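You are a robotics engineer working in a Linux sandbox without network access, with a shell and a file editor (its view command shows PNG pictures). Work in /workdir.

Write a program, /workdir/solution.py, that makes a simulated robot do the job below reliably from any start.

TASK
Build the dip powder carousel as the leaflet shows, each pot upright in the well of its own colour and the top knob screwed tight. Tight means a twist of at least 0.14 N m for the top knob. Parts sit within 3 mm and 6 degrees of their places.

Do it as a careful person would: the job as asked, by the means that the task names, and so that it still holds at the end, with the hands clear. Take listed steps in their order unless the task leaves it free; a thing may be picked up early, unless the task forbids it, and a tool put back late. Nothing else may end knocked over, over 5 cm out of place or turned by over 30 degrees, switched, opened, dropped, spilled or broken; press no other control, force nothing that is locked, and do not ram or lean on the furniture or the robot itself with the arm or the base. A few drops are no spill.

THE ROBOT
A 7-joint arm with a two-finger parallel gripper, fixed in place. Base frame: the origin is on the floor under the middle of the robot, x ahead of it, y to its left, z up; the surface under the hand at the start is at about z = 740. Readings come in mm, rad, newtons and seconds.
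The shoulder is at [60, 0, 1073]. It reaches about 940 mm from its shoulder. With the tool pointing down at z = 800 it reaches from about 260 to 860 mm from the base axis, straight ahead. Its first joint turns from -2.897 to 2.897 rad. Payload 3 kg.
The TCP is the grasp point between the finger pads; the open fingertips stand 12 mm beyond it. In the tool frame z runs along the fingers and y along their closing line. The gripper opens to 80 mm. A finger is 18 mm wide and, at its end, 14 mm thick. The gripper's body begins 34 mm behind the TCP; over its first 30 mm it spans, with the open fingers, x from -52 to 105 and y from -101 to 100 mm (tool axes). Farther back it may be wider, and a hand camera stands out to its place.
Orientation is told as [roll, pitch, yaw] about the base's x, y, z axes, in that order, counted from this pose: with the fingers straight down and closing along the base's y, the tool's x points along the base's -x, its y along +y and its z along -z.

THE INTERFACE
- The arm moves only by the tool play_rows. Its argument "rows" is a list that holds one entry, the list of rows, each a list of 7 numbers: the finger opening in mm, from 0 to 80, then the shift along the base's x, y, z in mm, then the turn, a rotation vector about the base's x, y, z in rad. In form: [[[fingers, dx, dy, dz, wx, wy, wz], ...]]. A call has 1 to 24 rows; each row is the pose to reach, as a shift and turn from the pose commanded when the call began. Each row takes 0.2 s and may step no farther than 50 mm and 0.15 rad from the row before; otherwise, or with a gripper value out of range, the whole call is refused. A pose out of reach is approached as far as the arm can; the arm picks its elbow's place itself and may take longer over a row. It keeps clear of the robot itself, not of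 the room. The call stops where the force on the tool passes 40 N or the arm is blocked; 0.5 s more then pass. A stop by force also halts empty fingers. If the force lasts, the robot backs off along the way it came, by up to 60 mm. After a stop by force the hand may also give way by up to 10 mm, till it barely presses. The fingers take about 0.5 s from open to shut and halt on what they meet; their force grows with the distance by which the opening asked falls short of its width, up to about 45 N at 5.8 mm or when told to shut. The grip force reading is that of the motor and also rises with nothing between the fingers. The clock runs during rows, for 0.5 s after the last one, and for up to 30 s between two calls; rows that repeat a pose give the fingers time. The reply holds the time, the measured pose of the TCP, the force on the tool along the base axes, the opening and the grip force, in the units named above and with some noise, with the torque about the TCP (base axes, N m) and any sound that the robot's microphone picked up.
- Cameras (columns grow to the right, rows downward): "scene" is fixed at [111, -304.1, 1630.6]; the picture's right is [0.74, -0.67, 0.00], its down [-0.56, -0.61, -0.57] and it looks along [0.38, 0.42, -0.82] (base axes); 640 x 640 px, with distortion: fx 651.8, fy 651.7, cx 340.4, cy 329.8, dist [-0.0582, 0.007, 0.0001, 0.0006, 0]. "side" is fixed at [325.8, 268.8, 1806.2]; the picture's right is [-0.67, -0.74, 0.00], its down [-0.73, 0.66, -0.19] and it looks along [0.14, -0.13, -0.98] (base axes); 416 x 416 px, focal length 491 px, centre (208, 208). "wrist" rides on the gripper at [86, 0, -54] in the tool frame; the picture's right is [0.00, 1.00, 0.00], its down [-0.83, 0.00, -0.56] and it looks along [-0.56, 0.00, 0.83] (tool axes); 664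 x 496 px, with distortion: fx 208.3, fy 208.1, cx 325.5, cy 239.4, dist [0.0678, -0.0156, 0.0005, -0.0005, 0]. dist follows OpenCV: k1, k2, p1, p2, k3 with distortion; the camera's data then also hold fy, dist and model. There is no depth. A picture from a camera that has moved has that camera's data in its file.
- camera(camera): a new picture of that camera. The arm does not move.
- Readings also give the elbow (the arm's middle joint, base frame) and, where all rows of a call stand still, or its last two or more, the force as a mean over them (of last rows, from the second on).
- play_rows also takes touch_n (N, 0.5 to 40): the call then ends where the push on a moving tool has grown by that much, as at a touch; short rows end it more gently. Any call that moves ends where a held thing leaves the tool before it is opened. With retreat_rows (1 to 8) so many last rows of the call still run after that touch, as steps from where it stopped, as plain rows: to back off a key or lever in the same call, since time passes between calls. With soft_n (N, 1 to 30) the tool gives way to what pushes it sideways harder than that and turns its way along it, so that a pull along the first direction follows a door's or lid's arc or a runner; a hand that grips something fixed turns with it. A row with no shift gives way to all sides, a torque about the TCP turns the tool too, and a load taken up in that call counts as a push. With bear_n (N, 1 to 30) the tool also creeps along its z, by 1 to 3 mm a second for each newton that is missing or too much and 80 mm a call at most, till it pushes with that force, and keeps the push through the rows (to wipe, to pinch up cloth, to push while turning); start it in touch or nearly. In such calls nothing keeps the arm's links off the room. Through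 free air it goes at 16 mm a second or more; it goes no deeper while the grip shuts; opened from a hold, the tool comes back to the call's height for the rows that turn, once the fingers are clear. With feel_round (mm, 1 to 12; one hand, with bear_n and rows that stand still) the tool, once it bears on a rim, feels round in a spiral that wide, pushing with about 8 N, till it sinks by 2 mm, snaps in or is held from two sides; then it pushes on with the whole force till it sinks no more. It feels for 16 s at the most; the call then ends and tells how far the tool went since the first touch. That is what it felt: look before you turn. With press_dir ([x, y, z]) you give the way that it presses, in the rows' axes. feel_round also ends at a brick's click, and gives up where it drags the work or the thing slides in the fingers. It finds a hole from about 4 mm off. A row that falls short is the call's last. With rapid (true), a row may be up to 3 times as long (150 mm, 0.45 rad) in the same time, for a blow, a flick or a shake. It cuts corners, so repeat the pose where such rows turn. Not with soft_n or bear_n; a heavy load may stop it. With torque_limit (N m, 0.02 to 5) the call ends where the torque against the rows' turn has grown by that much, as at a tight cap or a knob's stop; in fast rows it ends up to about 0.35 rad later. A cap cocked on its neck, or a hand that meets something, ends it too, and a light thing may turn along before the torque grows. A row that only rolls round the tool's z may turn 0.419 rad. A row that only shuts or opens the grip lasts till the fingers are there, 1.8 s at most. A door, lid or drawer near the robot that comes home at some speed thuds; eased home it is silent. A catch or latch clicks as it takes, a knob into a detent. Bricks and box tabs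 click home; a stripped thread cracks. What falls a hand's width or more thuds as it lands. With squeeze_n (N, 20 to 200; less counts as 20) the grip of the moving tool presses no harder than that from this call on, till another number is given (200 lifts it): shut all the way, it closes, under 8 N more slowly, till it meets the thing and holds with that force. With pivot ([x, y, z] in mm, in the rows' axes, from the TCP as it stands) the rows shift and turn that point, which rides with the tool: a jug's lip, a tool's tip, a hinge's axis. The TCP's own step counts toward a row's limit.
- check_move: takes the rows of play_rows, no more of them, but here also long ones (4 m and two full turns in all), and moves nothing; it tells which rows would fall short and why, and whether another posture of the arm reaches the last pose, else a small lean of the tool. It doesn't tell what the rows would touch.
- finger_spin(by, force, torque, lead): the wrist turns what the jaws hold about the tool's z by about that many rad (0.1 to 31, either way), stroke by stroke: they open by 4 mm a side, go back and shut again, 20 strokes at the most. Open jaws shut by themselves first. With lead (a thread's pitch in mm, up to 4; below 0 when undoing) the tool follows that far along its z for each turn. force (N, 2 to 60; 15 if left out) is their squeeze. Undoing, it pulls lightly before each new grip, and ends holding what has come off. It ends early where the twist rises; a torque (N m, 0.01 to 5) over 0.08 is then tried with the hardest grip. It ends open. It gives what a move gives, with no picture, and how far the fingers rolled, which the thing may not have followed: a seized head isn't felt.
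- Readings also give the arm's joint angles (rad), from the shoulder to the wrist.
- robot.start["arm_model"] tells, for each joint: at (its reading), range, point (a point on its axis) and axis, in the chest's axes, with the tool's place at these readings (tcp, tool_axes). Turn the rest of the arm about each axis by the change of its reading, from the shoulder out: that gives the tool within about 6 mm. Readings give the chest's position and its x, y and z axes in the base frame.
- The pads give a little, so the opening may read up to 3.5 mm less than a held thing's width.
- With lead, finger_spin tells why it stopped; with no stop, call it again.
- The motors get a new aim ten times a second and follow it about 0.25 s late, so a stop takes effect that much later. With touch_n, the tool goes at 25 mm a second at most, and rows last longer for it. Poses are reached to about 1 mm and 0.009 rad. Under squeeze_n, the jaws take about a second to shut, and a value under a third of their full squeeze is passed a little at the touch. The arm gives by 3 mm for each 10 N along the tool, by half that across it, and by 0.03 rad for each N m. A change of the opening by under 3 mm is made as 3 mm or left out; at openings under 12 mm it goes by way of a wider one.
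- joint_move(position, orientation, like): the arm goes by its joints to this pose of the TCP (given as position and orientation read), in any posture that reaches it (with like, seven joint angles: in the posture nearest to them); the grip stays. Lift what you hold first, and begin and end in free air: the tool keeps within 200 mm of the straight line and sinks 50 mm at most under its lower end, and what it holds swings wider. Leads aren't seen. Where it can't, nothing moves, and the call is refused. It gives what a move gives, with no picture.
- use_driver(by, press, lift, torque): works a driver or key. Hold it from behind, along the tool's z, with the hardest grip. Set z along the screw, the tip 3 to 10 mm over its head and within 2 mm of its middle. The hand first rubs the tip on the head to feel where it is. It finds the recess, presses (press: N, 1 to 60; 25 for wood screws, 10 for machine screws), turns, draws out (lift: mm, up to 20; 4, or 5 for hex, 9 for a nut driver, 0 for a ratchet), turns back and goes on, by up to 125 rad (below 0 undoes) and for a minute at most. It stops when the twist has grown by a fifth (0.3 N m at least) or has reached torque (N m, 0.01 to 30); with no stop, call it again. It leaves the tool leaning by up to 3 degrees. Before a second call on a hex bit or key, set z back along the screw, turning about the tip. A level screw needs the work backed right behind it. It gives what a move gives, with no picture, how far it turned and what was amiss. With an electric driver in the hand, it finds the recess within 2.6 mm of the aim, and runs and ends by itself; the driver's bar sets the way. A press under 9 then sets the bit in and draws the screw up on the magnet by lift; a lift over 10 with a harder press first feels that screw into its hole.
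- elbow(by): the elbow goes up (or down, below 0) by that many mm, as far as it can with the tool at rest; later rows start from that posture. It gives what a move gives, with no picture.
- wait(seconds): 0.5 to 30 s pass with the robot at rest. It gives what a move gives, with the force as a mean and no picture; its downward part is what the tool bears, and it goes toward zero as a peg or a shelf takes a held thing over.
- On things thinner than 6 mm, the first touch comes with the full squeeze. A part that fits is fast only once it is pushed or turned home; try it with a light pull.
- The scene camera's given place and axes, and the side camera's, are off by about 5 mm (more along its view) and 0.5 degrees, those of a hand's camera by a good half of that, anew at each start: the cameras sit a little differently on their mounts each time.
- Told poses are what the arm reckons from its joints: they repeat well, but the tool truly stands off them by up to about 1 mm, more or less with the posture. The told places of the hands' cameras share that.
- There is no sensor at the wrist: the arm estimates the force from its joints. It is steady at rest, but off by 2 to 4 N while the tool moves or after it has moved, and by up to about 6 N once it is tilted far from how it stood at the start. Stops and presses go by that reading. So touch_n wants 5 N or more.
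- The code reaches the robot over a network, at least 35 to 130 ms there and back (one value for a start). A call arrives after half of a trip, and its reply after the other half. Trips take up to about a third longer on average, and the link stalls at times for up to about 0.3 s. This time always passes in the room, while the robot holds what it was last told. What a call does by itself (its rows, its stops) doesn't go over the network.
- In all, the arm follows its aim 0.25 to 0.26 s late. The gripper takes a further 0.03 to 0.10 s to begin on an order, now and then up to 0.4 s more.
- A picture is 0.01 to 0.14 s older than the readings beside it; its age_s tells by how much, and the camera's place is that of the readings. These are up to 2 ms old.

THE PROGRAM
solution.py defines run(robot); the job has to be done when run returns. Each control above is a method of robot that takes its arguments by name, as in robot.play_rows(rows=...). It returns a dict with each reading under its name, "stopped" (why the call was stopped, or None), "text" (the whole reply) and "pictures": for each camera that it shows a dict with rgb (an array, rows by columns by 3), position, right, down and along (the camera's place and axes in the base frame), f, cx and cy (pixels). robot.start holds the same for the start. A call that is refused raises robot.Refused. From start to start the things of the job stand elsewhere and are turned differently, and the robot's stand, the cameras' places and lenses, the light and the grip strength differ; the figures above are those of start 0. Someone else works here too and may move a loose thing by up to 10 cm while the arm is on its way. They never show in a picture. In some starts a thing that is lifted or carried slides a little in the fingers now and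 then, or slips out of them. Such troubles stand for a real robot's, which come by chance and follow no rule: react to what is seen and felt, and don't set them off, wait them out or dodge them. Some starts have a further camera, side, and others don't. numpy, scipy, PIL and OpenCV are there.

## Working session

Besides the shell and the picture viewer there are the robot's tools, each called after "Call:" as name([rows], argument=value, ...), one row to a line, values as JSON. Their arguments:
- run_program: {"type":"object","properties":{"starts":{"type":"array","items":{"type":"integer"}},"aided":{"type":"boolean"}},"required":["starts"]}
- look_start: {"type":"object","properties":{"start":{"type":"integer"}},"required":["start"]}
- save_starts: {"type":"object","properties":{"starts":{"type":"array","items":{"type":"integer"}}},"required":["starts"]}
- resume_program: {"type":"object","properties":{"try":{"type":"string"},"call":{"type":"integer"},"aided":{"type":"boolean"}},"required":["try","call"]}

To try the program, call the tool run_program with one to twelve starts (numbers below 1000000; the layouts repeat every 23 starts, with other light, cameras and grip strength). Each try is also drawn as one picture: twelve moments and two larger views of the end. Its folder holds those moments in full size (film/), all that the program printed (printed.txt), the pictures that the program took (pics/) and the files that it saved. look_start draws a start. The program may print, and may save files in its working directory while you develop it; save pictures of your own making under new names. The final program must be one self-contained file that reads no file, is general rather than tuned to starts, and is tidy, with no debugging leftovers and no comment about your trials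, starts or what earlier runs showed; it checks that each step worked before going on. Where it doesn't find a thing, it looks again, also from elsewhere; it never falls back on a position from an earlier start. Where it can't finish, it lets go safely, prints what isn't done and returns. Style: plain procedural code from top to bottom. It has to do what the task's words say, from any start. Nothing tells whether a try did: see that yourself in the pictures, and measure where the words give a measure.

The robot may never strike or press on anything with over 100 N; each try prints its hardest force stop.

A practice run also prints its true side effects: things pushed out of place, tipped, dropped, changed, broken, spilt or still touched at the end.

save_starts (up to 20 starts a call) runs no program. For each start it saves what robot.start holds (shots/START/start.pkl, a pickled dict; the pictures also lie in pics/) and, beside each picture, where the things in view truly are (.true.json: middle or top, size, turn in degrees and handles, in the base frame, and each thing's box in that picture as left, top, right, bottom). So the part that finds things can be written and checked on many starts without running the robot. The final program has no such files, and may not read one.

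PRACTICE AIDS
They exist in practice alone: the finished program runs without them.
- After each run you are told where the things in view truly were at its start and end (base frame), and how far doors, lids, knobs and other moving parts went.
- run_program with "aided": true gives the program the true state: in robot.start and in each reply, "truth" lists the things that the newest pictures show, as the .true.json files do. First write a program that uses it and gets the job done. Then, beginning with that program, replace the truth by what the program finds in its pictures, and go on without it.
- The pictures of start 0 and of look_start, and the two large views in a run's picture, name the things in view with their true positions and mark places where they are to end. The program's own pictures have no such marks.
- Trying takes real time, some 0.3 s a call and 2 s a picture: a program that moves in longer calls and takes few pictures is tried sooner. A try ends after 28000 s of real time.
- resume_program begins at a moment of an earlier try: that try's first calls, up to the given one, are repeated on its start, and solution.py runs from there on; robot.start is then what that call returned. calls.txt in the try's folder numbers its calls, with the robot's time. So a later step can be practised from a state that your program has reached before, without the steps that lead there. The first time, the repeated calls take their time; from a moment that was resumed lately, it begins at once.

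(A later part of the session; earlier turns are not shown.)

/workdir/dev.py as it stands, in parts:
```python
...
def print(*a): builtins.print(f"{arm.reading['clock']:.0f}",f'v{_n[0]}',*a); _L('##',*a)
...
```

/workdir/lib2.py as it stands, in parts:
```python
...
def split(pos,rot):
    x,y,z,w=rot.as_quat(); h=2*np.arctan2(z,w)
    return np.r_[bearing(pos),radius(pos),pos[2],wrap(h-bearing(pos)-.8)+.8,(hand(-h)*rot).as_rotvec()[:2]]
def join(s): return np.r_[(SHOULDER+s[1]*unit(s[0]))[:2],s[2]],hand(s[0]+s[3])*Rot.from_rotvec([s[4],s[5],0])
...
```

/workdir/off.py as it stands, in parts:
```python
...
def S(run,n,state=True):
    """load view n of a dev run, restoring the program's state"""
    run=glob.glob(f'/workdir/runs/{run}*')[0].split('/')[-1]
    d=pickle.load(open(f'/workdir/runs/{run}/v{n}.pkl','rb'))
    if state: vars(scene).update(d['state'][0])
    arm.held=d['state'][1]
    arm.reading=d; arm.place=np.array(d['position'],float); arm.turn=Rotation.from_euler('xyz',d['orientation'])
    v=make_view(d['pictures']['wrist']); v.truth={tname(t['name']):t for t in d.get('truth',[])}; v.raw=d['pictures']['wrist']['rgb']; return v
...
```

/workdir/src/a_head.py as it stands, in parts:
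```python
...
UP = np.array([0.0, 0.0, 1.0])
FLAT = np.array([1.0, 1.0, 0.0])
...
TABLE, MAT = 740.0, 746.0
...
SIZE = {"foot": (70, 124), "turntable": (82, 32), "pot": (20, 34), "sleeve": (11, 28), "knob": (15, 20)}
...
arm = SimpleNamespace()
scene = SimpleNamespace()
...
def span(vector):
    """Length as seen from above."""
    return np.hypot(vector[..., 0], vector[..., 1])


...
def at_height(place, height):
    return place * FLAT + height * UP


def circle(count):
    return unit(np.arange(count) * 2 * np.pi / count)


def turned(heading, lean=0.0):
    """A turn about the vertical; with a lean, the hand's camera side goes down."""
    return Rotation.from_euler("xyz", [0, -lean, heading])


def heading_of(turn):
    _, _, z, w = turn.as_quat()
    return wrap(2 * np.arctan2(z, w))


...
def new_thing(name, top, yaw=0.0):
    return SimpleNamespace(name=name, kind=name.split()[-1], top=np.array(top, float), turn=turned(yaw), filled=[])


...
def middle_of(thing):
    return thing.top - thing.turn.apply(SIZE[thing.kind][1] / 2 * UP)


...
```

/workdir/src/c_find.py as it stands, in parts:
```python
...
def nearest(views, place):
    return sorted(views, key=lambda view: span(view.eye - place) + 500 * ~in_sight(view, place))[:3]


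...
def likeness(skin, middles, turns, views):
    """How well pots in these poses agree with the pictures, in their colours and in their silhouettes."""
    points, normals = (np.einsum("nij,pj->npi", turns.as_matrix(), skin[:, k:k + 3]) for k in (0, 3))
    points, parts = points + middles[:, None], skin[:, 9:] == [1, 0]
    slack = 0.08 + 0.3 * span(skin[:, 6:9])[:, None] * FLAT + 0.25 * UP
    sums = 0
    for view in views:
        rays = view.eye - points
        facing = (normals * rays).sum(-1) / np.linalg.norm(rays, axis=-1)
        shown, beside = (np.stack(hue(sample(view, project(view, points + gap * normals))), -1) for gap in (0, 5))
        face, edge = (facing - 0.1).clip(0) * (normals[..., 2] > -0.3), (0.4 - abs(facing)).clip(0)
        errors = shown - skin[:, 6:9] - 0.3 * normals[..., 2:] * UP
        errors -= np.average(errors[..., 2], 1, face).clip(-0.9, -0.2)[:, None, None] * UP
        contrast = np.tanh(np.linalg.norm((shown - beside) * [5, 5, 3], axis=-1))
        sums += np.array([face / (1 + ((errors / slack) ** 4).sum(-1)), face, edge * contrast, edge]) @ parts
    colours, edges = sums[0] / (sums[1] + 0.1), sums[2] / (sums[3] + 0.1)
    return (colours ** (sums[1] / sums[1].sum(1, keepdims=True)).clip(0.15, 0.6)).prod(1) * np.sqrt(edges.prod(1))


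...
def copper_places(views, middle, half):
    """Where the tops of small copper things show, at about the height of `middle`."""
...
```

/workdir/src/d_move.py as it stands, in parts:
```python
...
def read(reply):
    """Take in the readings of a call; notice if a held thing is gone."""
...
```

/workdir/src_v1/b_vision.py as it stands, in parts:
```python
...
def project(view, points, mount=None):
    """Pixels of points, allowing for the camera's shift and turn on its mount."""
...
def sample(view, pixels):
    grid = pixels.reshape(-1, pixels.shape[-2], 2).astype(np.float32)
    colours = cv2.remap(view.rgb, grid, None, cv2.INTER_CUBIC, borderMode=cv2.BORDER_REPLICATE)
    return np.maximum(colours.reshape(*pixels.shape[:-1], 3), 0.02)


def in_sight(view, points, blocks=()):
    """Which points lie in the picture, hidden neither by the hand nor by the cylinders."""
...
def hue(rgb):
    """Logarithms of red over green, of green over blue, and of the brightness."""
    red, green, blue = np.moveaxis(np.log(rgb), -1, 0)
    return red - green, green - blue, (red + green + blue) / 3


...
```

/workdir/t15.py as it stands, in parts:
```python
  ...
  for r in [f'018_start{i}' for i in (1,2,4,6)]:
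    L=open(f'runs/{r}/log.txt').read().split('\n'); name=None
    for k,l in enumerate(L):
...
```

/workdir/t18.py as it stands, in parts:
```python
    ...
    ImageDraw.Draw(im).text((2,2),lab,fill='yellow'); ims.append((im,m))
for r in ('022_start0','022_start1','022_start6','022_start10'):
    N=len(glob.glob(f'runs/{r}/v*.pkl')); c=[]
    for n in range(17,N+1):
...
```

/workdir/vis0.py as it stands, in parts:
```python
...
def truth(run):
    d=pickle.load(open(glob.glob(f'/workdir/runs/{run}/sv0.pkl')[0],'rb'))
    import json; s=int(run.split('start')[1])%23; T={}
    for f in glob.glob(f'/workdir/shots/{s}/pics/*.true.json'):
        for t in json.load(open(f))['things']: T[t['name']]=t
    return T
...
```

View /workdir/tmp/a.png

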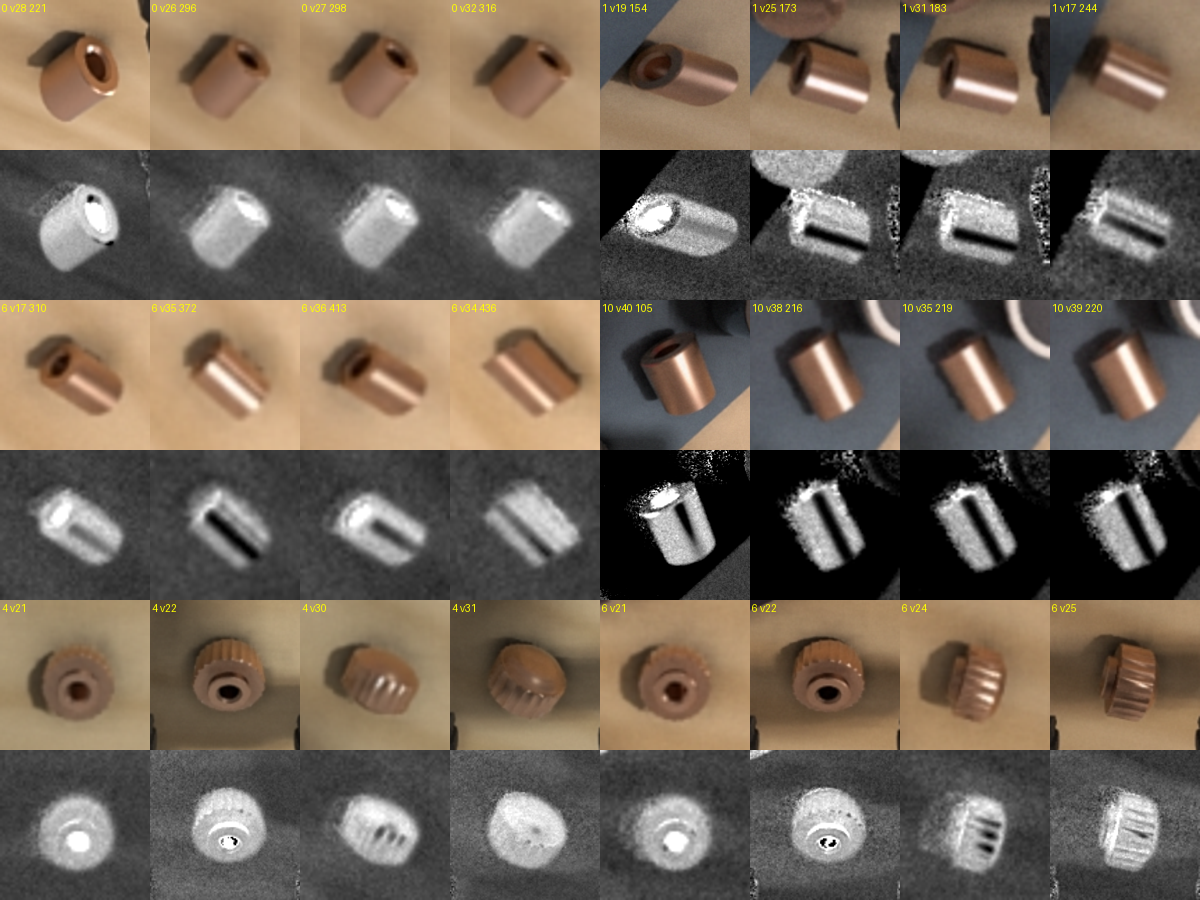

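```bash
cd /workdir && cat > cop.py <<'E'
from off import *
PROFILE={"sleeve":[(11,-14),(11,14)],"knob":[(8,-10),(15,-5.5),(15,5),(12,7.5),(7,9.5)]}
BORES={"sleeve":(1,1),"knob":(1,-1)}
GAP=1.5
def redness(view,points):
    rg,gb,_=hue(sample(view,project(view,points))); return rg-0.3*gb
def copper_likeness(kind,middles,turns,views,parts=False):
    axes=turns.apply(UP)[:,None]; radii,heights=np.transpose(PROFILE[kind]); E=B=0
    for view in views:
        ray=view.eye-middles.mean(0); dist=np.linalg.norm(ray); ray/=dist
        outs=Rotation.align_vectors([ray],[UP])[0].apply(circle(24))
        along=(outs*axes).sum(-1,keepdims=True); across=np.sqrt(1.001-along**2)
        corner=np.argmax(radii*across+heights*along,-1)[...,None]
        points=middles[:,None]+heights[corner]*axes+radii[corner]*(outs-along*axes)/across
        chords=np.roll(points,1,1)-points
        lengths=np.linalg.norm(np.cross(chords,ray),axis=-1)
        gap=max(GAP,dist/130)*outs
        steps=[np.tanh((redness(view,points+s*chords-gap)-redness(view,points+s*chords+gap))/0.08) for s in (.2,.5,.8)]
        E=E+np.average(np.mean(steps,0),1,lengths)
        for side,bore in zip((-1,1),BORES[kind]):
            face=middles[:,None]+side*heights[-1]*axes
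            light=[hue(sample(view,project(view,face+r*np.einsum('nij,pj->npi',turns.as_matrix(),circle(8)))))[2] for r in (1.5,7)]
            dark=((np.median(light[1],1).clip(max=-.5)-light[0].mean(1))/0.5).clip(0,1)
            B=B+bore*(dark-0.5)*(side*axes[:,0]@ray-.25).clip(0)
    return (E/len(views),B/len(views)) if parts else (E+.5*B)/len(views)
def fit_pose(name,place,views,spread,tilts=(0,np.pi/2,np.pi)):
    random,fits=np.random.default_rng(0),[]
    radius,height=SIZE[name]
    for tilt in tilts:
        rise=radius if tilt==np.pi/2 else height/2
        poses=np.c_[np.tile(at_height(place,TABLE+3+rise),(24,1)),np.arange(24)*np.pi/12]
        for scale in 0.55**np.arange(6):
            poses=np.repeat(poses,10,0)+scale*random.normal(size=(240,4))*[spread,spread,2,0.3]
            poses[:,2]=poses[:,2].clip(TABLE+rise,MAT+rise)
            turns=Rotation.from_euler("yz",np.c_[np.full(240,tilt),poses[:,3]])
            scores=copper_likeness(name,poses[:,:3],turns,views)
            best=np.argsort(-scores)[:24]; poses=poses[best]
        t=new_thing(name,poses[0,:3]+turns[best[0]].apply(height/2*UP)); t.turn,t.support=turns[best[0]],scores.max()
        t.parts=np.ravel(copper_likeness(name,poses[:1,:3],turns[best[:1]],views,True)); fits.append(t)
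    return fits
E
cat > t19.py <<'E'
from cop import *
t0=time.time()
def show(lab,fs,extra=''): print(lab,' | '.join(f"{f.support:.2f} {f.parts}" for f in fs),extra)
# lying sleeves
for r in ('022_start0','022_start1','022_start6','022_start10'):
    N=len(glob.glob(f'runs/{r}/v*.pkl')); c=[]
    for n in range(17,N+1):
        v=S(r,n); t=v.truth.get('sleeve')
        if t and t['tilt']>60 and in_sight(v,np.array(t['centre'])): c.append((np.linalg.norm(v.eye-t['centre']),n,v,t))
    for lab,cs in (('near',sorted(c,key=lambda x:x[0])[:2]),('survey',sorted([x for x in c if x[1]>N-9],key=lambda x:x[0])[:3])):
        if not cs: continue
        vs=[x[2] for x in cs]; t=cs[0][3]; p=np.array(t['centre'])
        fs=fit_pose('sleeve',p+[3,-3,0],vs,4); a=fs[1].turn.apply(UP)
        show(f'{r} {lab}',fs,f"err {middle_of(fs[1])-p} axis {np.degrees(np.arctan2(a[1],a[0]))%180:.0f} yaw {t['yaw']%180} asknob {[round(f.support,2) for f in fit_pose('knob',p,vs,4)]}")
lab={0:'UDDUU',1:'DUUDS',10:'UUUUS',4:'DDDSS',6:'DS',7:'U'}
for s,L in lab.items():
    r=f'022_start{s}'; ns=[int(l.split()[4]) for l in open(f'runs/{r}/log.txt') if 'DROP knob' in l]; N=len(glob.glob(f'runs/{r}/v*.pkl'))
    for n,k in zip(ns,L):
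        v=S(r,n); ps=[p for p in copper_places([v],at_height(v.tcp,762),150) if 'sleeve' not in v.truth or span(p-np.array(v.truth['sleeve']['centre']))>25]
        if not ps: print(r,n,'none'); continue
        sets=[[v]]
        if n==ns[-1]: sets.append(nearest([S(r,m) for m in range(N-8,N+1)],ps[0]))
        nxt=[w for w in (S(r,m) for m in range(n+1,min(n+6,N-8))) if span(w.tcp-ps[0])<15 and w.tcp[2]<830][:1]
        if nxt: sets.append([v]+nxt)
        for vs in sets:
            fs=fit_pose('knob',ps[0],vs,4); b=int(np.argmax([f.support for f in fs])); a=fs[b].turn.apply(UP)
            show(f"{r[9:]} v{n} {len(vs)} {k}->{'USD'[b]}{'' if k=='USD'[b] else ' XXX'}",fs,f"{middle_of(fs[b])} {np.degrees(np.arctan2(a[1],a[0])) if b==1 else 0:.0f}")
print(time.time()-t0)
E
python t19.py
```

```text
022_start0 near 0.39 [ 0.47 -0.17] | 1.01 [0.91 0.2 ] | 0.38 [ 0.47 -0.17] err [-1.94 -1.44  1.72] axis 12 yaw 98.0 asknob [np.float64(0.75), np.float64(0.78), np.float64(0.57)]
022_start0 survey 0.52 [ 0.63 -0.2 ] | 0.94 [0.89 0.09] | 0.52 [ 0.63 -0.2 ] err [-0.18 -1.08  1.96] axis 12 yaw 98.0 asknob [np.float64(0.96), np.float64(0.92), np.float64(0.71)]
022_start1 near 0.47 [ 0.5  -0.07] | 0.87 [0.8  0.14] | 0.47 [ 0.51 -0.07] err [-1.36 -0.93  0.03] axis 133 yaw 45.0 asknob [np.float64(0.56), np.float64(0.71), np.float64(0.44)]
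022_start1 survey 0.47 [ 0.54 -0.14] | 0.87 [0.84 0.04] | 0.47 [ 0.55 -0.15] err [-0.11 -2.43  1.85] axis 139 yaw 52.0 asknob [np.float64(0.79), np.float64(0.78), np.float64(0.5)]
022_start6 near 0.49 [ 0.54 -0.12] | 0.91 [0.86 0.11] | 0.48 [ 0.54 -0.12] err [-0.97 -0.27  0.19] axis 136 yaw 51.0 asknob [np.float64(0.71), np.float64(0.84), np.float64(0.45)]
022_start6 survey 0.46 [ 0.58 -0.24] | 0.90 [0.87 0.06] | 0.46 [ 0.58 -0.24] err [-0.93 -1.38  0.43] axis 143 yaw 51.0 asknob [np.float64(0.81), np.float64(0.81), np.float64(0.53)]
022_start10 near 0.56 [0.39 0.34] | 0.91 [0.88 0.06] | 0.55 [0.4 0.3] err [ 0.25  0.23 -0.07] axis 61 yaw 153.0 asknob [np.float64(0.78), np.float64(0.78), np.float64(0.53)]
022_start10 survey 0.54 [ 0.66 -0.24] | 0.91 [0.91 0.  ] | 0.54 [ 0.66 -0.23] err [ 0.01  0.37 -0.09] axis 60 yaw 153.0 asknob [np.float64(0.93), np.float64(0.89), np.float64(0.62)]
0 v20 1 U->U 0.88 [0.71 0.34] | 0.62 [0.6  0.02] | 0.62 [ 0.72 -0.21] [638.13 372.75 755.17] 0
0 v20 2 U->U 0.91 [0.77 0.29] | 0.69 [0.64 0.11] | 0.64 [ 0.76 -0.24] [637.8  371.55 754.5 ] 0
0 v23 1 D->D 0.73 [ 0.87 -0.28] | 0.91 [0.83 0.16] | 1.01 [0.87 0.28] [680.05 354.74 755.31] 0
0 v23 2 D->D 0.75 [ 0.88 -0.26] | 0.87 [0.79 0.18] | 1.01 [0.88 0.26] [679.46 354.83 755.99] 0
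0 v26 1 D->D 0.69 [ 0.86 -0.34] | 0.67 [0.65 0.03] | 1.03 [0.86 0.34] [616.01 459.6  755.89] 0
0 v26 2 D->D 0.72 [ 0.87 -0.29] | 0.80 [0.74 0.13] | 1.01 [0.87 0.29] [615.96 459.64 753.69] 0
0 v29 1 U->U 0.93 [0.77 0.31] | 0.66 [0.63 0.05] | 0.68 [ 0.78 -0.2 ] [639.8  362.09 755.98] 0
0 v29 2 U->U 0.95 [0.82 0.24] | 0.74 [0.68 0.12] | 0.74 [ 0.83 -0.18] [638.58 361.92 754.58] 0
0 v32 1 U->U 0.87 [0.7  0.34] | 0.60 [0.6 0. ] | 0.60 [ 0.69 -0.18] [637.54 386.4  755.76] 0
0 v32 3 U->U 0.92 [0.77 0.32] | 0.58 [ 0.58 -0.  ] | 0.62 [ 0.76 -0.29] [640.31 385.41 750.2 ] 0
1 v20 1 D->D 0.77 [0.65 0.25] | 0.79 [0.79 0.  ] | 1.11 [0.93 0.36] [299.45 635.78 756.  ] 0
1 v20 2 D->D 0.73 [0.61 0.24] | 0.78 [0.74 0.1 ] | 0.94 [0.8  0.29] [301.36 636.57 756.  ] 0
1 v23 1 U->U 1.06 [0.88 0.36] | 0.80 [0.8 0. ] | 0.71 [ 0.88 -0.36] [282.57 648.16 756.  ] 0
1 v23 2 U->U 0.86 [0.71 0.3 ] | 0.70 [0.65 0.11] | 0.58 [ 0.72 -0.3 ] [281.58 648.46 756.  ] 0
1 v26 1 U->U 1.09 [0.93 0.32] | 0.84 [0.82 0.05] | 0.84 [ 0.93 -0.18] [323.66 663.59 755.85] 0
1 v26 2 U->U 0.99 [0.84 0.28] | 0.87 [0.8  0.13] | 0.75 [ 0.86 -0.22] [322.86 665.54 756.  ] 0
1 v29 1 D->D 0.72 [0.54 0.36] | 0.79 [0.79 0.  ] | 1.03 [0.84 0.36] [268.58 638.95 755.99] 0
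1 v29 2 D->D 0.60 [0.44 0.28] | 0.73 [ 0.74 -0.01] | 0.82 [0.67 0.3 ] [269.01 640.22 756.  ] 0
1 v32 1 S->U XXX 0.95 [0.78 0.33] | 0.85 [0.82 0.06] | 0.69 [ 0.7  -0.03] [203.37 645.58 756.  ] 0
1 v32 3 S->U XXX 0.93 [0.76 0.33] | 0.76 [ 0.76 -0.  ] | 0.62 [ 0.71 -0.18] [203.08 646.71 754.04] 0
10 v20 1 U->U 1.12 [0.96 0.33] | 0.89 [0.86 0.05] | 0.84 [ 0.95 -0.23] [608.74 336.93 756.  ] 0
10 v20 2 U->U 1.00 [0.86 0.28] | 0.93 [0.86 0.13] | 0.76 [ 0.88 -0.24] [608.59 337.63 755.96] 0
10 v26 1 U->U 1.08 [0.94 0.28] | 0.78 [0.76 0.04] | 0.87 [ 0.95 -0.17] [597.5  358.69 755.76] 0
10 v26 2 U->U 0.96 [0.84 0.24] | 0.84 [0.77 0.13] | 0.75 [ 0.85 -0.22] [597.32 359.38 756.  ] 0
10 v32 1 U->U 1.02 [0.85 0.34] | 0.69 [0.66 0.05] | 0.80 [ 0.87 -0.15] [567.87 492.5  753.05] 0
10 v32 2 U->U 0.99 [0.85 0.29] | 0.77 [0.7  0.13] | 0.74 [ 0.84 -0.2 ] [567.19 491.43 753.28] 0
10 v38 1 U->U 1.12 [0.96 0.31] | 0.81 [0.79 0.06] | 0.90 [ 0.97 -0.14] [626.5  321.15 755.64] 0
10 v38 2 U->U 1.01 [0.89 0.23] | 0.90 [0.84 0.14] | 0.80 [ 0.9 -0.2] [624.84 322.27 756.  ] 0
10 v41 1 S->U XXX 0.94 [0.79 0.3 ] | 0.83 [0.76 0.14] | 0.64 [ 0.79 -0.3 ] [593.27 534.23 754.36] 0
10 v41 3 S->U XXX 0.95 [0.81 0.28] | 0.86 [0.81 0.1 ] | 0.68 [ 0.82 -0.28] [592.34 533.63 756.  ] 0
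4 v20 1 D->D 0.71 [ 0.86 -0.31] | 0.77 [0.71 0.12] | 1.02 [0.86 0.31] [672.49 246.57 755.99] 0
4 v20 2 D->D 0.72 [ 0.86 -0.27] | 0.85 [0.77 0.17] | 1.00 [0.86 0.27] [671.97 247.17 755.94] 0
4 v23 1 D->D 0.66 [ 0.82 -0.34] | 0.71 [0.7  0.03] | 0.99 [0.82 0.34] [663.62 282.42 755.7 ] 0
4 v23 2 D->D 0.67 [ 0.81 -0.29] | 0.80 [0.74 0.11] | 0.96 [0.81 0.29] [663.02 282.26 755.02] 0
4 v26 1 D->D 0.66 [ 0.83 -0.34] | 0.68 [0.67 0.03] | 1.00 [0.83 0.34] [659.12 313.71 755.99] 0
4 v26 2 D->D 0.68 [ 0.82 -0.29] | 0.80 [0.74 0.12] | 0.96 [0.82 0.29] [658.41 314.21 754.35] 0
4 v29 1 S->S 1.01 [0.89 0.23] | 1.02 [0.91 0.22] | 0.78 [ 0.9  -0.23] [710.37 295.77 760.76] -173
4 v29 2 S->S 0.93 [0.82 0.2 ] | 1.01 [0.91 0.21] | 0.77 [ 0.82 -0.1 ] [710.61 296.55 760.94] -177
4 v32 1 S->S 0.89 [0.73 0.33] | 0.91 [0.88 0.07] | 0.71 [ 0.71 -0.01] [640.08 293.64 761.  ] -178
4 v32 3 S->U XXX 0.91 [0.75 0.33] | 0.88 [0.87 0.01] | 0.63 [ 0.74 -0.22] [643.14 294.63 754.63] 0
6 v20 1 D->D 0.67 [ 0.84 -0.33] | 0.67 [0.67 0.  ] | 1.00 [0.84 0.33] [394.54 631.76 756.  ] 0
6 v20 2 D->D 0.66 [ 0.8  -0.28] | 0.78 [0.71 0.13] | 0.94 [0.8  0.29] [393.58 630.09 756.  ] 0
6 v23 1 S->S 0.84 [0.68 0.31] | 0.87 [0.87 0.  ] | 0.56 [ 0.62 -0.12] [398.19 651.23 760.93] -43
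6 v23 3 S->U XXX 0.91 [0.75 0.32] | 0.80 [0.78 0.04] | 0.66 [ 0.72 -0.11] [394.49 646.92 754.24] 0
6 v23 2 S->S 0.75 [0.61 0.27] | 0.85 [0.85 0.  ] | 0.54 [ 0.61 -0.12] [398.55 651.64 759.14] 136
7 v20 1 U->U 1.02 [0.86 0.32] | 0.81 [0.78 0.07] | 0.71 [ 0.83 -0.24] [294.34 615.71 755.91] 0
7 v20 3 U->U 0.27 [0.11 0.33] | 0.22 [0.22 0.  ] | 0.06 [0.02 0.08] [279.21 621.84 755.67] 0
7 v20 2 U->U 0.61 [0.48 0.27] | 0.47 [0.42 0.11] | 0.37 [ 0.45 -0.17] [295.17 617.09 754.16] 0
15.744511604309082
```

```bash
cd /workdir && cat > t20.py <<'E'
from cop import *
import cop
from scipy.optimize import minimize
from PIL import Image
cases=[('022_start0',(20,21,22),0,740,[637.8,371.5]),('022_start0',(23,24,25),np.pi,740,[679.5,354.8]),('022_start4',(20,21,22),np.pi,740,[672,247.2]),('022_start4',(29,30,31),np.pi/2,740,[710.6,296.5,-177]),
('022_start6',(23,24,25),np.pi/2,740,[398.5,651.6,136]),('022_start6',(23,24,25),np.pi/2,740,[398.5,651.6,-44]),('022_start10',(32,36,37),0,740,[567.2,491.4]),('022_start6',(20,21,22),np.pi,740,[393.6,630.1])]
ims=[]
def pose(c,x):
    rise=15 if c[2]==np.pi/2 else 10
    return np.array([[x[0],x[1],c[3]+rise]]),Rotation.from_euler('yz',[[c[2],np.radians(x[2])]])
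data=[]
for c in cases:
    vs=[S(c[0],n) for n in c[1][1:]]; mount=scene.mount.copy()
    x0=np.r_[c[4],0][:3]
    r=minimize(lambda x:-copper_likeness('knob',*pose(c,x),vs,True)[0][0],x0,method='Nelder-Mead',options=dict(initial_simplex=x0+np.r_[np.zeros((1,3)),np.diag([1.5,1.5,10])],xatol=.1))
    print(c[0],r.x,-r.fun); data.append((c,vs,mount,r.x))
    m,t=pose(c,r.x); v=vs[-1]; cpx=project(v,m[0]); K=6
    im=cv2.resize(np.ascontiguousarray(v.raw),None,fx=K,fy=K,interpolation=cv2.INTER_CUBIC); im=np.clip(im*1.5,0,255).astype(np.uint8)
    for rr,z in PROFILE['knob']:
        for p in project(v,m+t[0].apply(rr*circle(24)+z*UP)): cv2.circle(im,tuple(((p+.5)*K-.5).round().astype(int)),1,(0,255,255),-1)
    ims.append(Image.fromarray(im).crop((int(cpx[0]*K-160),int(cpx[1]*K-160),int(cpx[0]*K+160),int(cpx[1]*K+160))).resize((320,320)))
W=Image.new('RGB',(1280,640))
for i,im in enumerate(ims): W.paste(im,(320*(i%4),320*(i//4)))
W.save('tmp/a.png')
E
python t20.py
```

```text
022_start0 [640.82 374.56 -20.02] 0.6647769967023632
022_start0 [684.09 357.96 -41.16] 0.7687004676662608
022_start4 [676.18 247.11  -1.17] 0.7504961524333205
022_start4 [ 715.91  297.99 -180.1 ] 0.8162572875366334
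022_start6 [399.55 655.31 135.78] 0.7805935991500654
022_start6 [399.6  654.67 -47.58] 0.79930806769971
022_start10 [569.18 493.29 -15.58] 0.8150362185352664
022_start6 [395.86 633.37 -20.66] 0.7424408155562241
```

View /workdir/tmp/a.png

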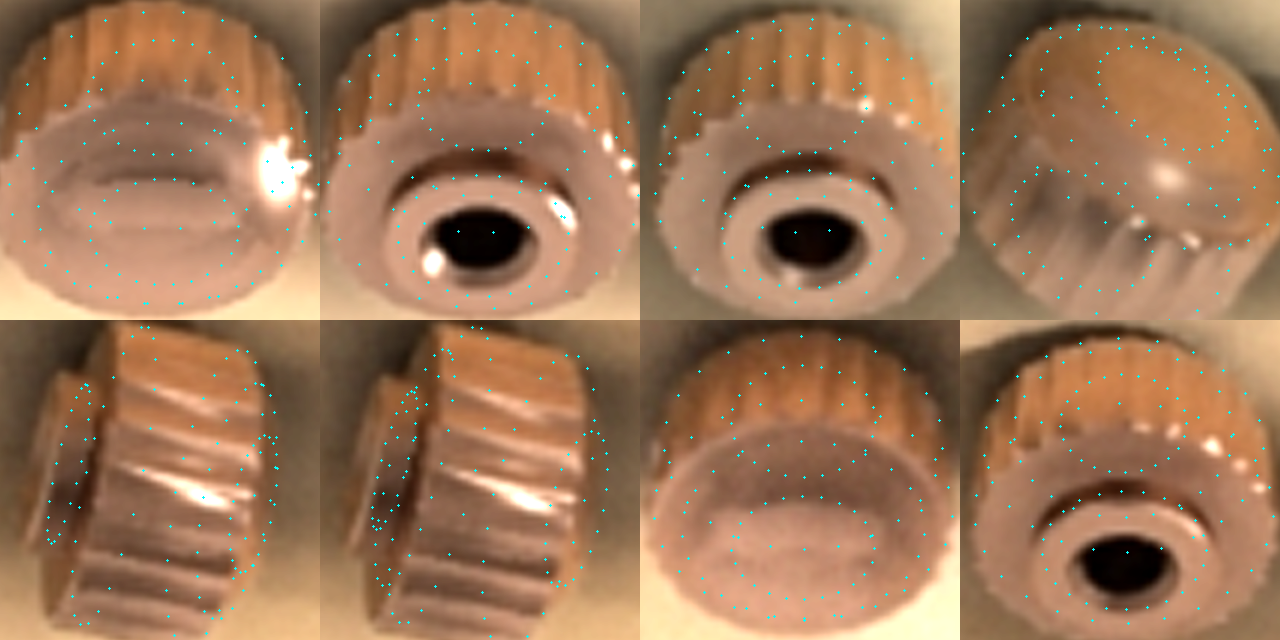

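```bash
cd /workdir && cat >> t20.py <<'E'
del data[5]
def setp(q):
    H,rb,hb,R,zt,rm,zm=q
    PROFILE['knob']=[(rb,-H/2),(R,-H/2+hb),(R,-H/2+zt),(rm,-H/2+zm),(3,H/2)]
def pose(c,x,q):
    rise=q[3] if c[2]==np.pi/2 else q[0]/2
    return np.array([[x[0],x[1],c[3]+rise]]),Rotation.from_euler('yz',[[c[2],np.radians(x[2])]])
def sc(d,x,q):
    setp(q); scene.mount=d[2]; return copper_likeness('knob',*pose(d[0],x,q),d[1],True)[0][0]
q=np.array([23,8,4,15.3,18,11,21.5]); xs=[d[3] for d in data]; cop.GAP=1.0
for it in range(5):
    for i,d in enumerate(data):
        xs[i]=minimize(lambda x:-sc(d,x,q),xs[i],method='Nelder-Mead',options=dict(initial_simplex=xs[i]+np.r_[np.zeros((1,3)),np.diag([1.,1.,6])],xatol=.1,maxfev=50)).x
    r=minimize(lambda q:-np.mean([sc(d,x,q) for d,x in zip(data,xs)]),q,method='Nelder-Mead',options=dict(initial_simplex=q+np.r_[np.zeros((1,7)),np.eye(7)*.8],maxfev=120)); q=r.x; print(q,r.fun)
ims=[]
for d,x in zip(data,xs):
    print(sc(d,x,q),x); m,t=pose(d[0],x,q); v=d[1][-1]; cpx=project(v,m[0]); K=5
    im=cv2.resize(np.ascontiguousarray(v.raw),None,fx=K,fy=K,interpolation=cv2.INTER_CUBIC); im=np.clip(im*1.5,0,255).astype(np.uint8)
    for rr,z in PROFILE['knob']:
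        for p in project(v,m+t[0].apply(rr*circle(24)+z*UP)): cv2.circle(im,tuple(((p+.5)*K-.5).round().astype(int)),1,(0,255,255),-1)
    ims.append(Image.fromarray(im).crop((int(cpx[0]*K-160),int(cpx[1]*K-160),int(cpx[0]*K+160),int(cpx[1]*K+160))).resize((320,320)))
W=Image.new('RGB',(1280,640))
for i,im in enumerate(ims): W.paste(im,(320*(i%4),320*(i//4)))
W.save('tmp/a.png')
E
python t20.py | tail -12
```

```text
[23.24  8.83  4.76 15.57 17.65  9.68 21.64] -0.8049916585787236
[23.39  8.53  4.93 15.58 17.67  9.41 21.48] -0.808966808136902
[23.39  8.55  4.93 15.58 17.67  9.51 21.46] -0.8096814411860545
[23.39  8.55  4.93 15.58 17.67  9.51 21.46] -0.8097200749076346
[23.39  8.55  4.93 15.58 17.67  9.51 21.46] -0.8097396867816279
0.7817487377412804 [639.76 372.39  -8.9 ]
0.8236265540899657 [682.73 356.8  -32.38]
0.7937561667651212 [675.43 247.39   5.14]
0.8604595989522235 [ 715.2   298.32 -180.  ]
0.83059476748568 [399.69 653.89 133.96]
0.8077855336105794 [568.09 491.76  -6.02]
0.7702064488265459 [395.45 632.85 -13.98]
```

View /workdir/tmp/a.png

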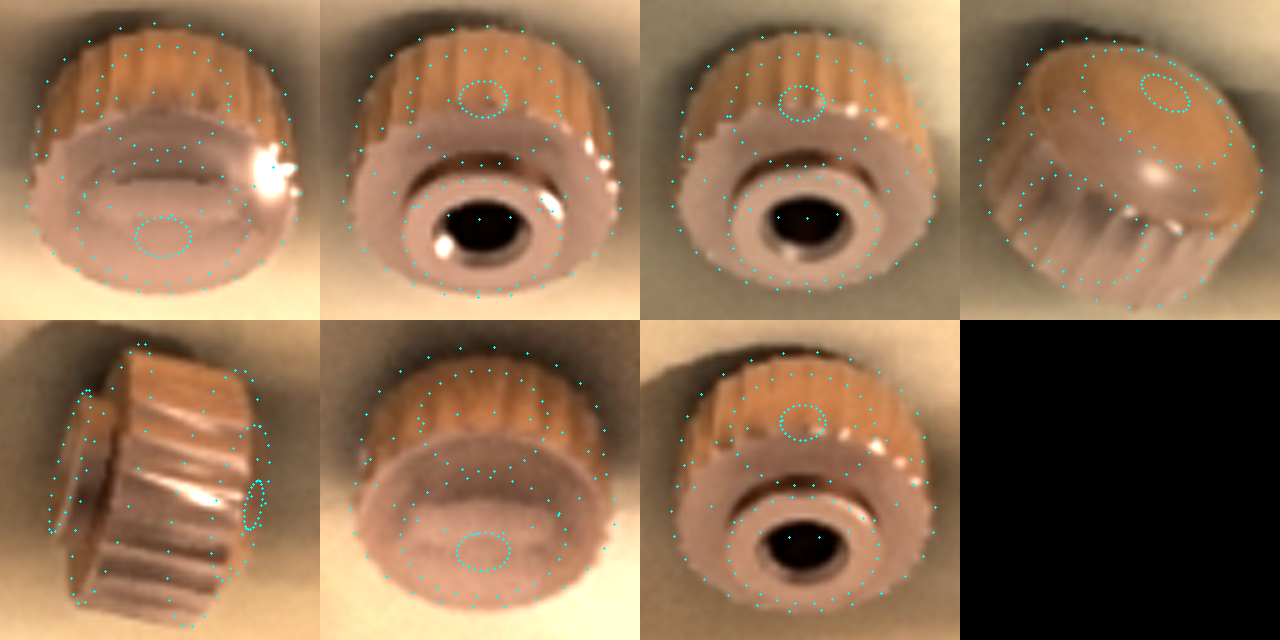

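```bash
cd /workdir && python - <<'E'
s=open('cop.py').read()
s=s.replace('"knob":[(8,-10),(15,-5.5),(15,5),(12,7.5),(7,9.5)]}','"knob":[(8.5,-11.5),(15.3,-6.5),(15.3,6),(9.5,10),(3,11.5)]}\nSIZE["knob"]=(15,23)')
s=s.replace('B=B+bore*(dark-0.5)*(side','B=B+(dark-0.5 if bore>0 else -dark)*(side').replace('GAP=1.5','GAP=1.2')
open('cop.py','w').write(s)
E
python t19.py | cut -c1-150 | sed 's/np.float64//g'; cat > t21.py <<'E'
from cop import *
for r in sorted(glob.glob('runs/018_*')+glob.glob('runs/02[01]_*')):
    L=open(r+'/log.txt').read().split('\n')
    ks=[k for k,l in enumerate(L) if '> fit_knob' in l]
    if not ks: continue
    ns=[int(l.split()[2]) for l in L[ks[0]:] if ' look ' in l][:3]
    if len(ns)<3 or 'start9' in r: continue
    v0=S(r[5:],ns[0]); v1=S(r[5:],ns[1]); k=scene.things['knob']
    out=[]
    for vs in ([v0],[v1],[v0,v1]):
        fs=fit_pose('knob',k.top,vs,4); out.append(f"{np.array([f.support for f in fs])} {turned(-heading_of(arm.turn)).apply(fs[0].top-k.top*FLAT)}")
    print(r[5:],*out)
    v=S(r[5:],ns[2]); k=scene.things.get('knob')
    if k:
        fs=fit_pose('knob',k.top,[v],4); print('     known x',np.array([f.support for f in fs]),turned(-heading_of(arm.turn)).apply(fs[0].top-k.top*FLAT))
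E
python t21.py
```

```text
022_start0 near 0.39 [ 0.47 -0.17] | 1.01 [0.91 0.2 ] | 0.38 [ 0.47 -0.17] err [-1.94 -1.44  1.72] axis 12 yaw 98.0 asknob [(0.62), np.float
022_start0 survey 0.52 [ 0.63 -0.2 ] | 0.94 [0.89 0.09] | 0.52 [ 0.63 -0.2 ] err [-0.18 -1.08  1.96] axis 12 yaw 98.0 asknob [(0.81), np.flo
022_start1 near 0.45 [ 0.48 -0.07] | 0.80 [0.76 0.07] | 0.45 [ 0.48 -0.07] err [-1.13 -1.12  0.1 ] axis 134 yaw 45.0 asknob [(0.44), np.floa
022_start1 survey 0.47 [ 0.54 -0.14] | 0.87 [0.84 0.04] | 0.47 [ 0.55 -0.15] err [-0.11 -2.43  1.85] axis 139 yaw 52.0 asknob [(0.62), np.fl
022_start6 near 0.49 [ 0.54 -0.12] | 0.91 [0.86 0.11] | 0.48 [ 0.54 -0.12] err [-0.97 -0.27  0.19] axis 136 yaw 51.0 asknob [(0.54), np.floa
022_start6 survey 0.46 [ 0.58 -0.24] | 0.90 [0.87 0.06] | 0.46 [ 0.58 -0.24] err [-0.93 -1.38  0.43] axis 143 yaw 51.0 asknob [(0.62), np.fl
022_start10 near 0.56 [0.38 0.34] | 0.89 [0.86 0.06] | 0.55 [0.38 0.34] err [-0.61  0.55 -0.17] axis 58 yaw 153.0 asknob [(0.58), 
022_start10 survey 0.54 [ 0.66 -0.24] | 0.91 [0.91 0.  ] | 0.54 [ 0.66 -0.23] err [ 0.01  0.37 -0.09] axis 60 yaw 153.0 asknob [(0.74), np.f
0 v20 1 U->S XXX 0.71 [ 0.71 -0.  ] | 0.72 [0.72 0.  ] | 0.61 [ 0.72 -0.23] [637.17 369.65 760.78] -73
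0 v20 2 U->U 0.77 [ 0.79 -0.04] | 0.62 [ 0.63 -0.01] | 0.68 [ 0.78 -0.21] [639.21 372.28 752.8 ] 0
0 v23 1 D->D 0.68 [ 0.68 -0.  ] | 0.86 [0.86 0.  ] | 1.01 [0.87 0.28] [680.72 355.14 753.74] 0
0 v23 2 D->D 0.61 [ 0.87 -0.52] | 0.80 [ 0.81 -0.01] | 1.00 [0.87 0.26] [681.   355.73 754.07] 0
0 v26 1 D->D 0.52 [ 0.86 -0.67] | 0.77 [0.77 0.  ] | 1.03 [0.86 0.34] [617.22 460.8  751.5 ] 0
0 v26 2 D->D 0.58 [ 0.87 -0.58] | 0.69 [0.69 0.  ] | 1.01 [0.87 0.29] [616.64 460.45 752.65] 0
0 v29 1 U->U 0.79 [0.79 0.  ] | 0.77 [ 0.78 -0.02] | 0.66 [ 0.78 -0.26] [639.66 362.07 754.47] 0
0 v29 2 U->U 0.82 [ 0.83 -0.01] | 0.66 [ 0.66 -0.  ] | 0.71 [ 0.83 -0.23] [640.21 362.37 752.83] 0
0 v32 1 U->S XXX 0.67 [ 0.72 -0.09] | 0.68 [0.68 0.  ] | 0.61 [ 0.71 -0.21] [637.65 385.16 759.48] 134
0 v32 3 U->U 0.77 [0.77 0.  ] | 0.64 [ 0.64 -0.  ] | 0.61 [ 0.77 -0.32] [638.73 386.75 755.02] 0
1 v20 1 D->D 0.60 [ 0.96 -0.72] | 0.83 [0.83 0.  ] | 1.14 [0.96 0.36] [298.86 635.81 757.5 ] 0
1 v20 2 D->D 0.67 [ 0.71 -0.09] | 0.77 [ 0.8  -0.06] | 1.05 [0.91 0.29] [299.95 636.71 757.5 ] 0
1 v23 1 U->U 0.93 [0.93 0.  ] | 0.82 [ 0.82 -0.  ] | 0.76 [ 0.94 -0.36] [282.46 647.92 757.48] 0
1 v23 2 U->U 0.77 [0.77 0.  ] | 0.71 [0.71 0.  ] | 0.63 [ 0.77 -0.29] [281.35 646.97 757.5 ] 0
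1 v26 1 U->S XXX 0.93 [ 0.96 -0.06] | 0.94 [0.94 0.  ] | 0.87 [ 0.96 -0.18] [323.63 661.83 761.  ] -112
1 v26 2 U->U 0.89 [ 0.9  -0.03] | 0.87 [0.87 0.  ] | 0.80 [ 0.9  -0.21] [323.1  663.37 757.18] 0
1 v29 1 D->D 0.52 [ 0.89 -0.73] | 0.75 [0.75 0.  ] | 1.07 [0.89 0.36] [267.96 638.44 757.47] 0
1 v29 2 D->D 0.43 [ 0.73 -0.6 ] | 0.68 [0.65 0.06] | 0.89 [0.74 0.3 ] [268.6  639.61 757.5 ] 0
1 v32 1 S->S 0.78 [0.78 0.  ] | 0.80 [0.79 0.  ] | 0.61 [ 0.77 -0.33] [205.13 644.73 759.54] -42
1 v32 3 S->S 0.74 [0.74 0.  ] | 0.79 [0.79 0.  ] | 0.60 [ 0.7  -0.19] [201.66 647.   755.03] 152
10 v20 1 U->U 0.96 [0.96 0.  ] | 0.95 [0.95 0.  ] | 0.83 [ 0.95 -0.25] [608.43 337.14 757.5 ] 0
10 v20 2 U->U 0.90 [0.9 0. ] | 0.86 [0.86 0.  ] | 0.79 [ 0.9  -0.24] [606.77 336.66 757.5 ] 0
10 v26 1 U->U 0.93 [ 0.95 -0.05] | 0.90 [0.9 0. ] | 0.85 [ 0.95 -0.2 ] [597.43 358.65 757.37] 0
10 v26 2 U->U 0.88 [ 0.9  -0.04] | 0.77 [0.77 0.  ] | 0.80 [ 0.9  -0.21] [595.58 358.96 757.5 ] 0
10 v32 1 U->U 0.83 [ 0.84 -0.02] | 0.79 [0.79 0.  ] | 0.77 [ 0.86 -0.18] [568.67 492.83 752.91] 0
10 v32 2 U->U 0.83 [ 0.85 -0.04] | 0.68 [ 0.68 -0.  ] | 0.74 [ 0.85 -0.21] [568.53 492.53 751.64] 0
10 v38 1 U->U 0.97 [ 0.98 -0.02] | 0.95 [0.95 0.  ] | 0.90 [ 0.97 -0.16] [625.21 320.88 757.28] 0
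10 v38 2 U->U 0.90 [ 0.93 -0.07] | 0.83 [0.83 0.  ] | 0.84 [ 0.93 -0.18] [623.53 321.4  757.5 ] 0
10 v41 1 S->S 0.77 [0.77 0.  ] | 0.82 [0.82 0.  ] | 0.62 [ 0.77 -0.3 ] [590.72 530.15 761.  ] -97
10 v41 3 S->S 0.83 [0.83 0.  ] | 0.84 [0.84 0.  ] | 0.69 [ 0.83 -0.28] [591.95 533.4  757.17] -104
4 v20 1 D->D 0.55 [ 0.86 -0.61] | 0.82 [0.82 0.  ] | 1.01 [0.86 0.31] [674.34 246.62 752.67] 0
4 v20 2 D->D 0.57 [ 0.84 -0.54] | 0.75 [0.75 0.  ] | 0.98 [0.84 0.27] [673.68 247.4  753.9 ] 0
4 v23 1 D->D 0.48 [ 0.82 -0.68] | 0.75 [ 0.75 -0.  ] | 0.99 [0.82 0.34] [665.03 282.8  751.51] 0
4 v23 2 D->D 0.52 [ 0.81 -0.58] | 0.69 [ 0.69 -0.01] | 0.96 [0.81 0.29] [663.83 282.66 752.83] 0
4 v26 1 D->D 0.48 [ 0.82 -0.68] | 0.73 [ 0.74 -0.01] | 0.99 [0.82 0.34] [660.56 314.28 751.7 ] 0
4 v26 2 D->D 0.53 [ 0.82 -0.58] | 0.69 [ 0.7 -0. ] | 0.97 [0.82 0.29] [659.07 314.64 753.28] 0
4 v29 1 S->S 0.91 [0.91 0.  ] | 0.91 [ 0.91 -0.  ] | 0.79 [ 0.91 -0.23] [714.93 296.73 756.52] -173
4 v29 2 S->S 0.81 [ 0.82 -0.01] | 0.88 [ 0.89 -0.01] | 0.74 [ 0.82 -0.16] [713.27 297.52 758.13] 178
4 v32 1 S->S 0.64 [0.64 0.  ] | 0.89 [ 0.89 -0.01] | 0.65 [0.65 0.  ] [641.36 294.34 758.45] -178
4 v32 3 S->S 0.70 [0.7 0. ] | 0.90 [ 0.91 -0.  ] | 0.57 [ 0.69 -0.24] [642.33 294.54 756.18] -177
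6 v20 1 D->D 0.51 [ 0.51 -0.  ] | 0.76 [0.76 0.  ] | 0.99 [0.82 0.33] [395.74 632.93 752.15] 0
6 v20 2 D->D 0.52 [ 0.8  -0.57] | 0.67 [ 0.68 -0.01] | 0.95 [0.8  0.29] [394.55 631.57 753.89] 0
6 v23 1 S->S 0.62 [0.62 0.  ] | 0.89 [0.89 0.  ] | 0.50 [ 0.61 -0.21] [399.76 653.8  755.46] 135
6 v23 3 S->S 0.73 [0.73 0.  ] | 0.88 [0.86 0.03] | 0.60 [ 0.68 -0.17] [393.77 646.19 757.07] 153
6 v23 2 S->S 0.53 [ 0.54 -0.01] | 0.86 [0.86 0.  ] | 0.47 [ 0.53 -0.13] [399.47 653.17 756.42] 135
7 v20 1 U->S XXX 0.86 [0.86 0.  ] | 0.90 [0.9 0. ] | 0.71 [ 0.86 -0.32] [289.14 612.5  761.  ] -128
7 v20 3 U->S XXX 0.02 [0.01 0.  ] | 0.20 [0.2 0. ] | 0.09 [0.02 0.14] [297.67 615.7  760.95] -101
7 v20 2 U->S XXX 0.47 [ 0.47 -0.01] | 0.50 [0.5 0. ] | 0.36 [ 0.38 -0.05] [286.43 613.15 760.98] -132
15.414125204086304
018_start1 [0.74 0.84 0.66] [  1.67   0.09 767.21] [0.62 0.66 0.57] [  5.1    1.35 764.59] [0.64 0.69 0.55] [  4.41   1.63 763.  ]
     known x [0.84 0.8  0.72] [ -1.69   1.63 764.95]
018_start2 [0.73 0.82 0.67] [  3.77  -1.32 763.14] [0.64 0.6  0.64] [  1.29  -0.2  764.42] [0.66 0.67 0.62] [  3.58  -0.62 763.01]
     known x [0.85 0.85 0.79] [  3.46   0.6  763.07]
018_start3 [0.83 0.79 0.7 ] [  1.76  -0.11 764.64] [0.77 0.79 0.71] [ -0.48   0.51 766.3 ] [0.78 0.68 0.68] [  1.21   0.31 764.72]
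     known x [0.84 0.79 0.76] [ -3.36  -4.17 764.51]
018_start4 [0.78 0.86 0.63] [  3.37  -1.1  763.29] [0.57 0.68 0.49] [ -1.88   0.37 767.87] [0.64 0.73 0.52] [  1.75  -0.96 769.  ]
     known x [0.86 0.78 0.76] [ -3.38  -0.1  764.9 ]
018_start6 [0.94 0.92 0.82] [  0.08   1.21 768.71] [0.89 0.88 0.81] [ -0.63   1.21 768.98] [0.91 0.83 0.8 ] [ -0.27   1.41 768.93]
     known x [0.88 0.79 0.76] [  0.58   1.94 763.09]
020_start2 [0.75 0.83 0.68] [  3.06  -1.   764.6 ] [0.58 0.57 0.56] [  4.35   0.34 763.03] [0.66 0.67 0.58] [  3.38  -0.69 763.66]
     known x [0.84 0.8  0.75] [ -0.29   1.94 764.68]
020_start8 [0.92 0.91 0.83] [ -0.05  -1.16 768.31] [0.77 0.8  0.69] [ -1.15  -0.97 768.99] [0.81 0.78 0.73] [ -1.18  -0.92 769.  ]
     known x [0.85 0.81 0.73] [ -4.36   0.33 766.39]
021_start10 [0.85 0.81 0.74] [  3.84   0.83 763.14] [0.74 0.74 0.68] [  0.99   1.43 765.  ] [0.76 0.64 0.7 ] [  3.04   1.   763.  ]
     known x [0.89 0.82 0.77] [  0.01  -2.58 763.89]
021_start11 [0.79 0.84 0.7 ] [  0.19   0.71 769.  ] [0.83 0.85 0.74] [ -0.21   0.38 768.8 ] [0.8  0.72 0.71] [ -0.29   0.32 768.99]
     known x [0.86 0.76 0.74] [ -0.71   1.41 765.08]
021_start3 [0.8  0.78 0.71] [  2.69   0.23 763.21] [0.79 0.75 0.72] [ -0.89   0.18 766.59] [0.76 0.66 0.69] [  2.14   0.13 764.01]
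     known x [0.86 0.77 0.74] [ -1.11  -2.57 763.43]
021_start4 [0.81 0.86 0.65] [  3.59  -0.71 763.03] [0.56 0.7  0.49] [ -2.15   0.47 767.96] [0.66 0.72 0.56] [  3.41  -0.04 763.48]
     known x [0.89 0.81 0.77] [ -1.04  -0.37 763.56]
021_start5 [0.75 0.76 0.61] [  2.54   1.65 763.  ] [0.8  0.76 0.74] [  0.21   1.41 764.67] [0.75 0.66 0.64] [  0.94   1.32 764.  ]
     known x [0.86 0.79 0.73] [ -0.66  -2.11 763.98]
```

```bash
cd /workdir && cat > t22.py <<'E'
from cop import *
from PIL import Image, ImageDraw
ims=[]
def add(v,f,lab):
    m=middle_of(f); cpx=project(v,m); K=np.linalg.norm(v.eye-m)/30
    im=cv2.resize(np.ascontiguousarray(v.raw),None,fx=K,fy=K,interpolation=cv2.INTER_CUBIC)
    rg,gb,li=hue(np.maximum(v.rgb,.02)); r=cv2.resize((255*np.clip((rg-.3*gb)/.3,0,1)).astype(np.uint8),None,fx=K,fy=K,interpolation=cv2.INTER_CUBIC); r=np.dstack([r]*3)
    for rr,z in PROFILE['knob'][1:3]:
        for p in project(v,m+f.turn.apply(rr*circle(24)+z*UP)):
            for x in (im,r): cv2.circle(x,tuple(((p+.5)*K-.5).round().astype(int)),1,(0,255,255),-1)
    box=(int(cpx[0]*K-160),int(cpx[1]*K-160),int(cpx[0]*K+160),int(cpx[1]*K+160))
    a,b=[Image.fromarray(x).crop(box).resize((210,210)) for x in (im,r)]; ImageDraw.Draw(a).text((2,2),lab,fill='yellow'); ims.append((a,b))
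for r in ['runs/018_start1','runs/020_start8','runs/021_start4','runs/018_start2']:
    L=open(r+'/log.txt').read().split('\n')
    ks=[k for k,l in enumerate(L) if '> fit_knob' in l]
    ns=[int(l.split()[2]) for l in L[ks[0]:] if ' look ' in l][:3]
    v0=S(r[5:],ns[0]); v1=S(r[5:],ns[1]); k=scene.things['knob']
    f=fit_pose('knob',k.top,[v0,v1],4)[0]; add(v0,f,r[5:]); add(v1,f,'')
    v=S(r[5:],ns[2]); k=scene.things.get('knob'); f=fit_pose('knob',k.top,[v],4)[0]; add(v,f,'')
W=Image.new('RGB',(210*6,420*2))
for i,(im,m) in enumerate(ims): W.paste(im,(210*(i%6),420*(i//6))); W.paste(m,(210*(i%6),420*(i//6)+210))
W.save('tmp/a.png')
E
python t22.py
```

```text
(no output)
```

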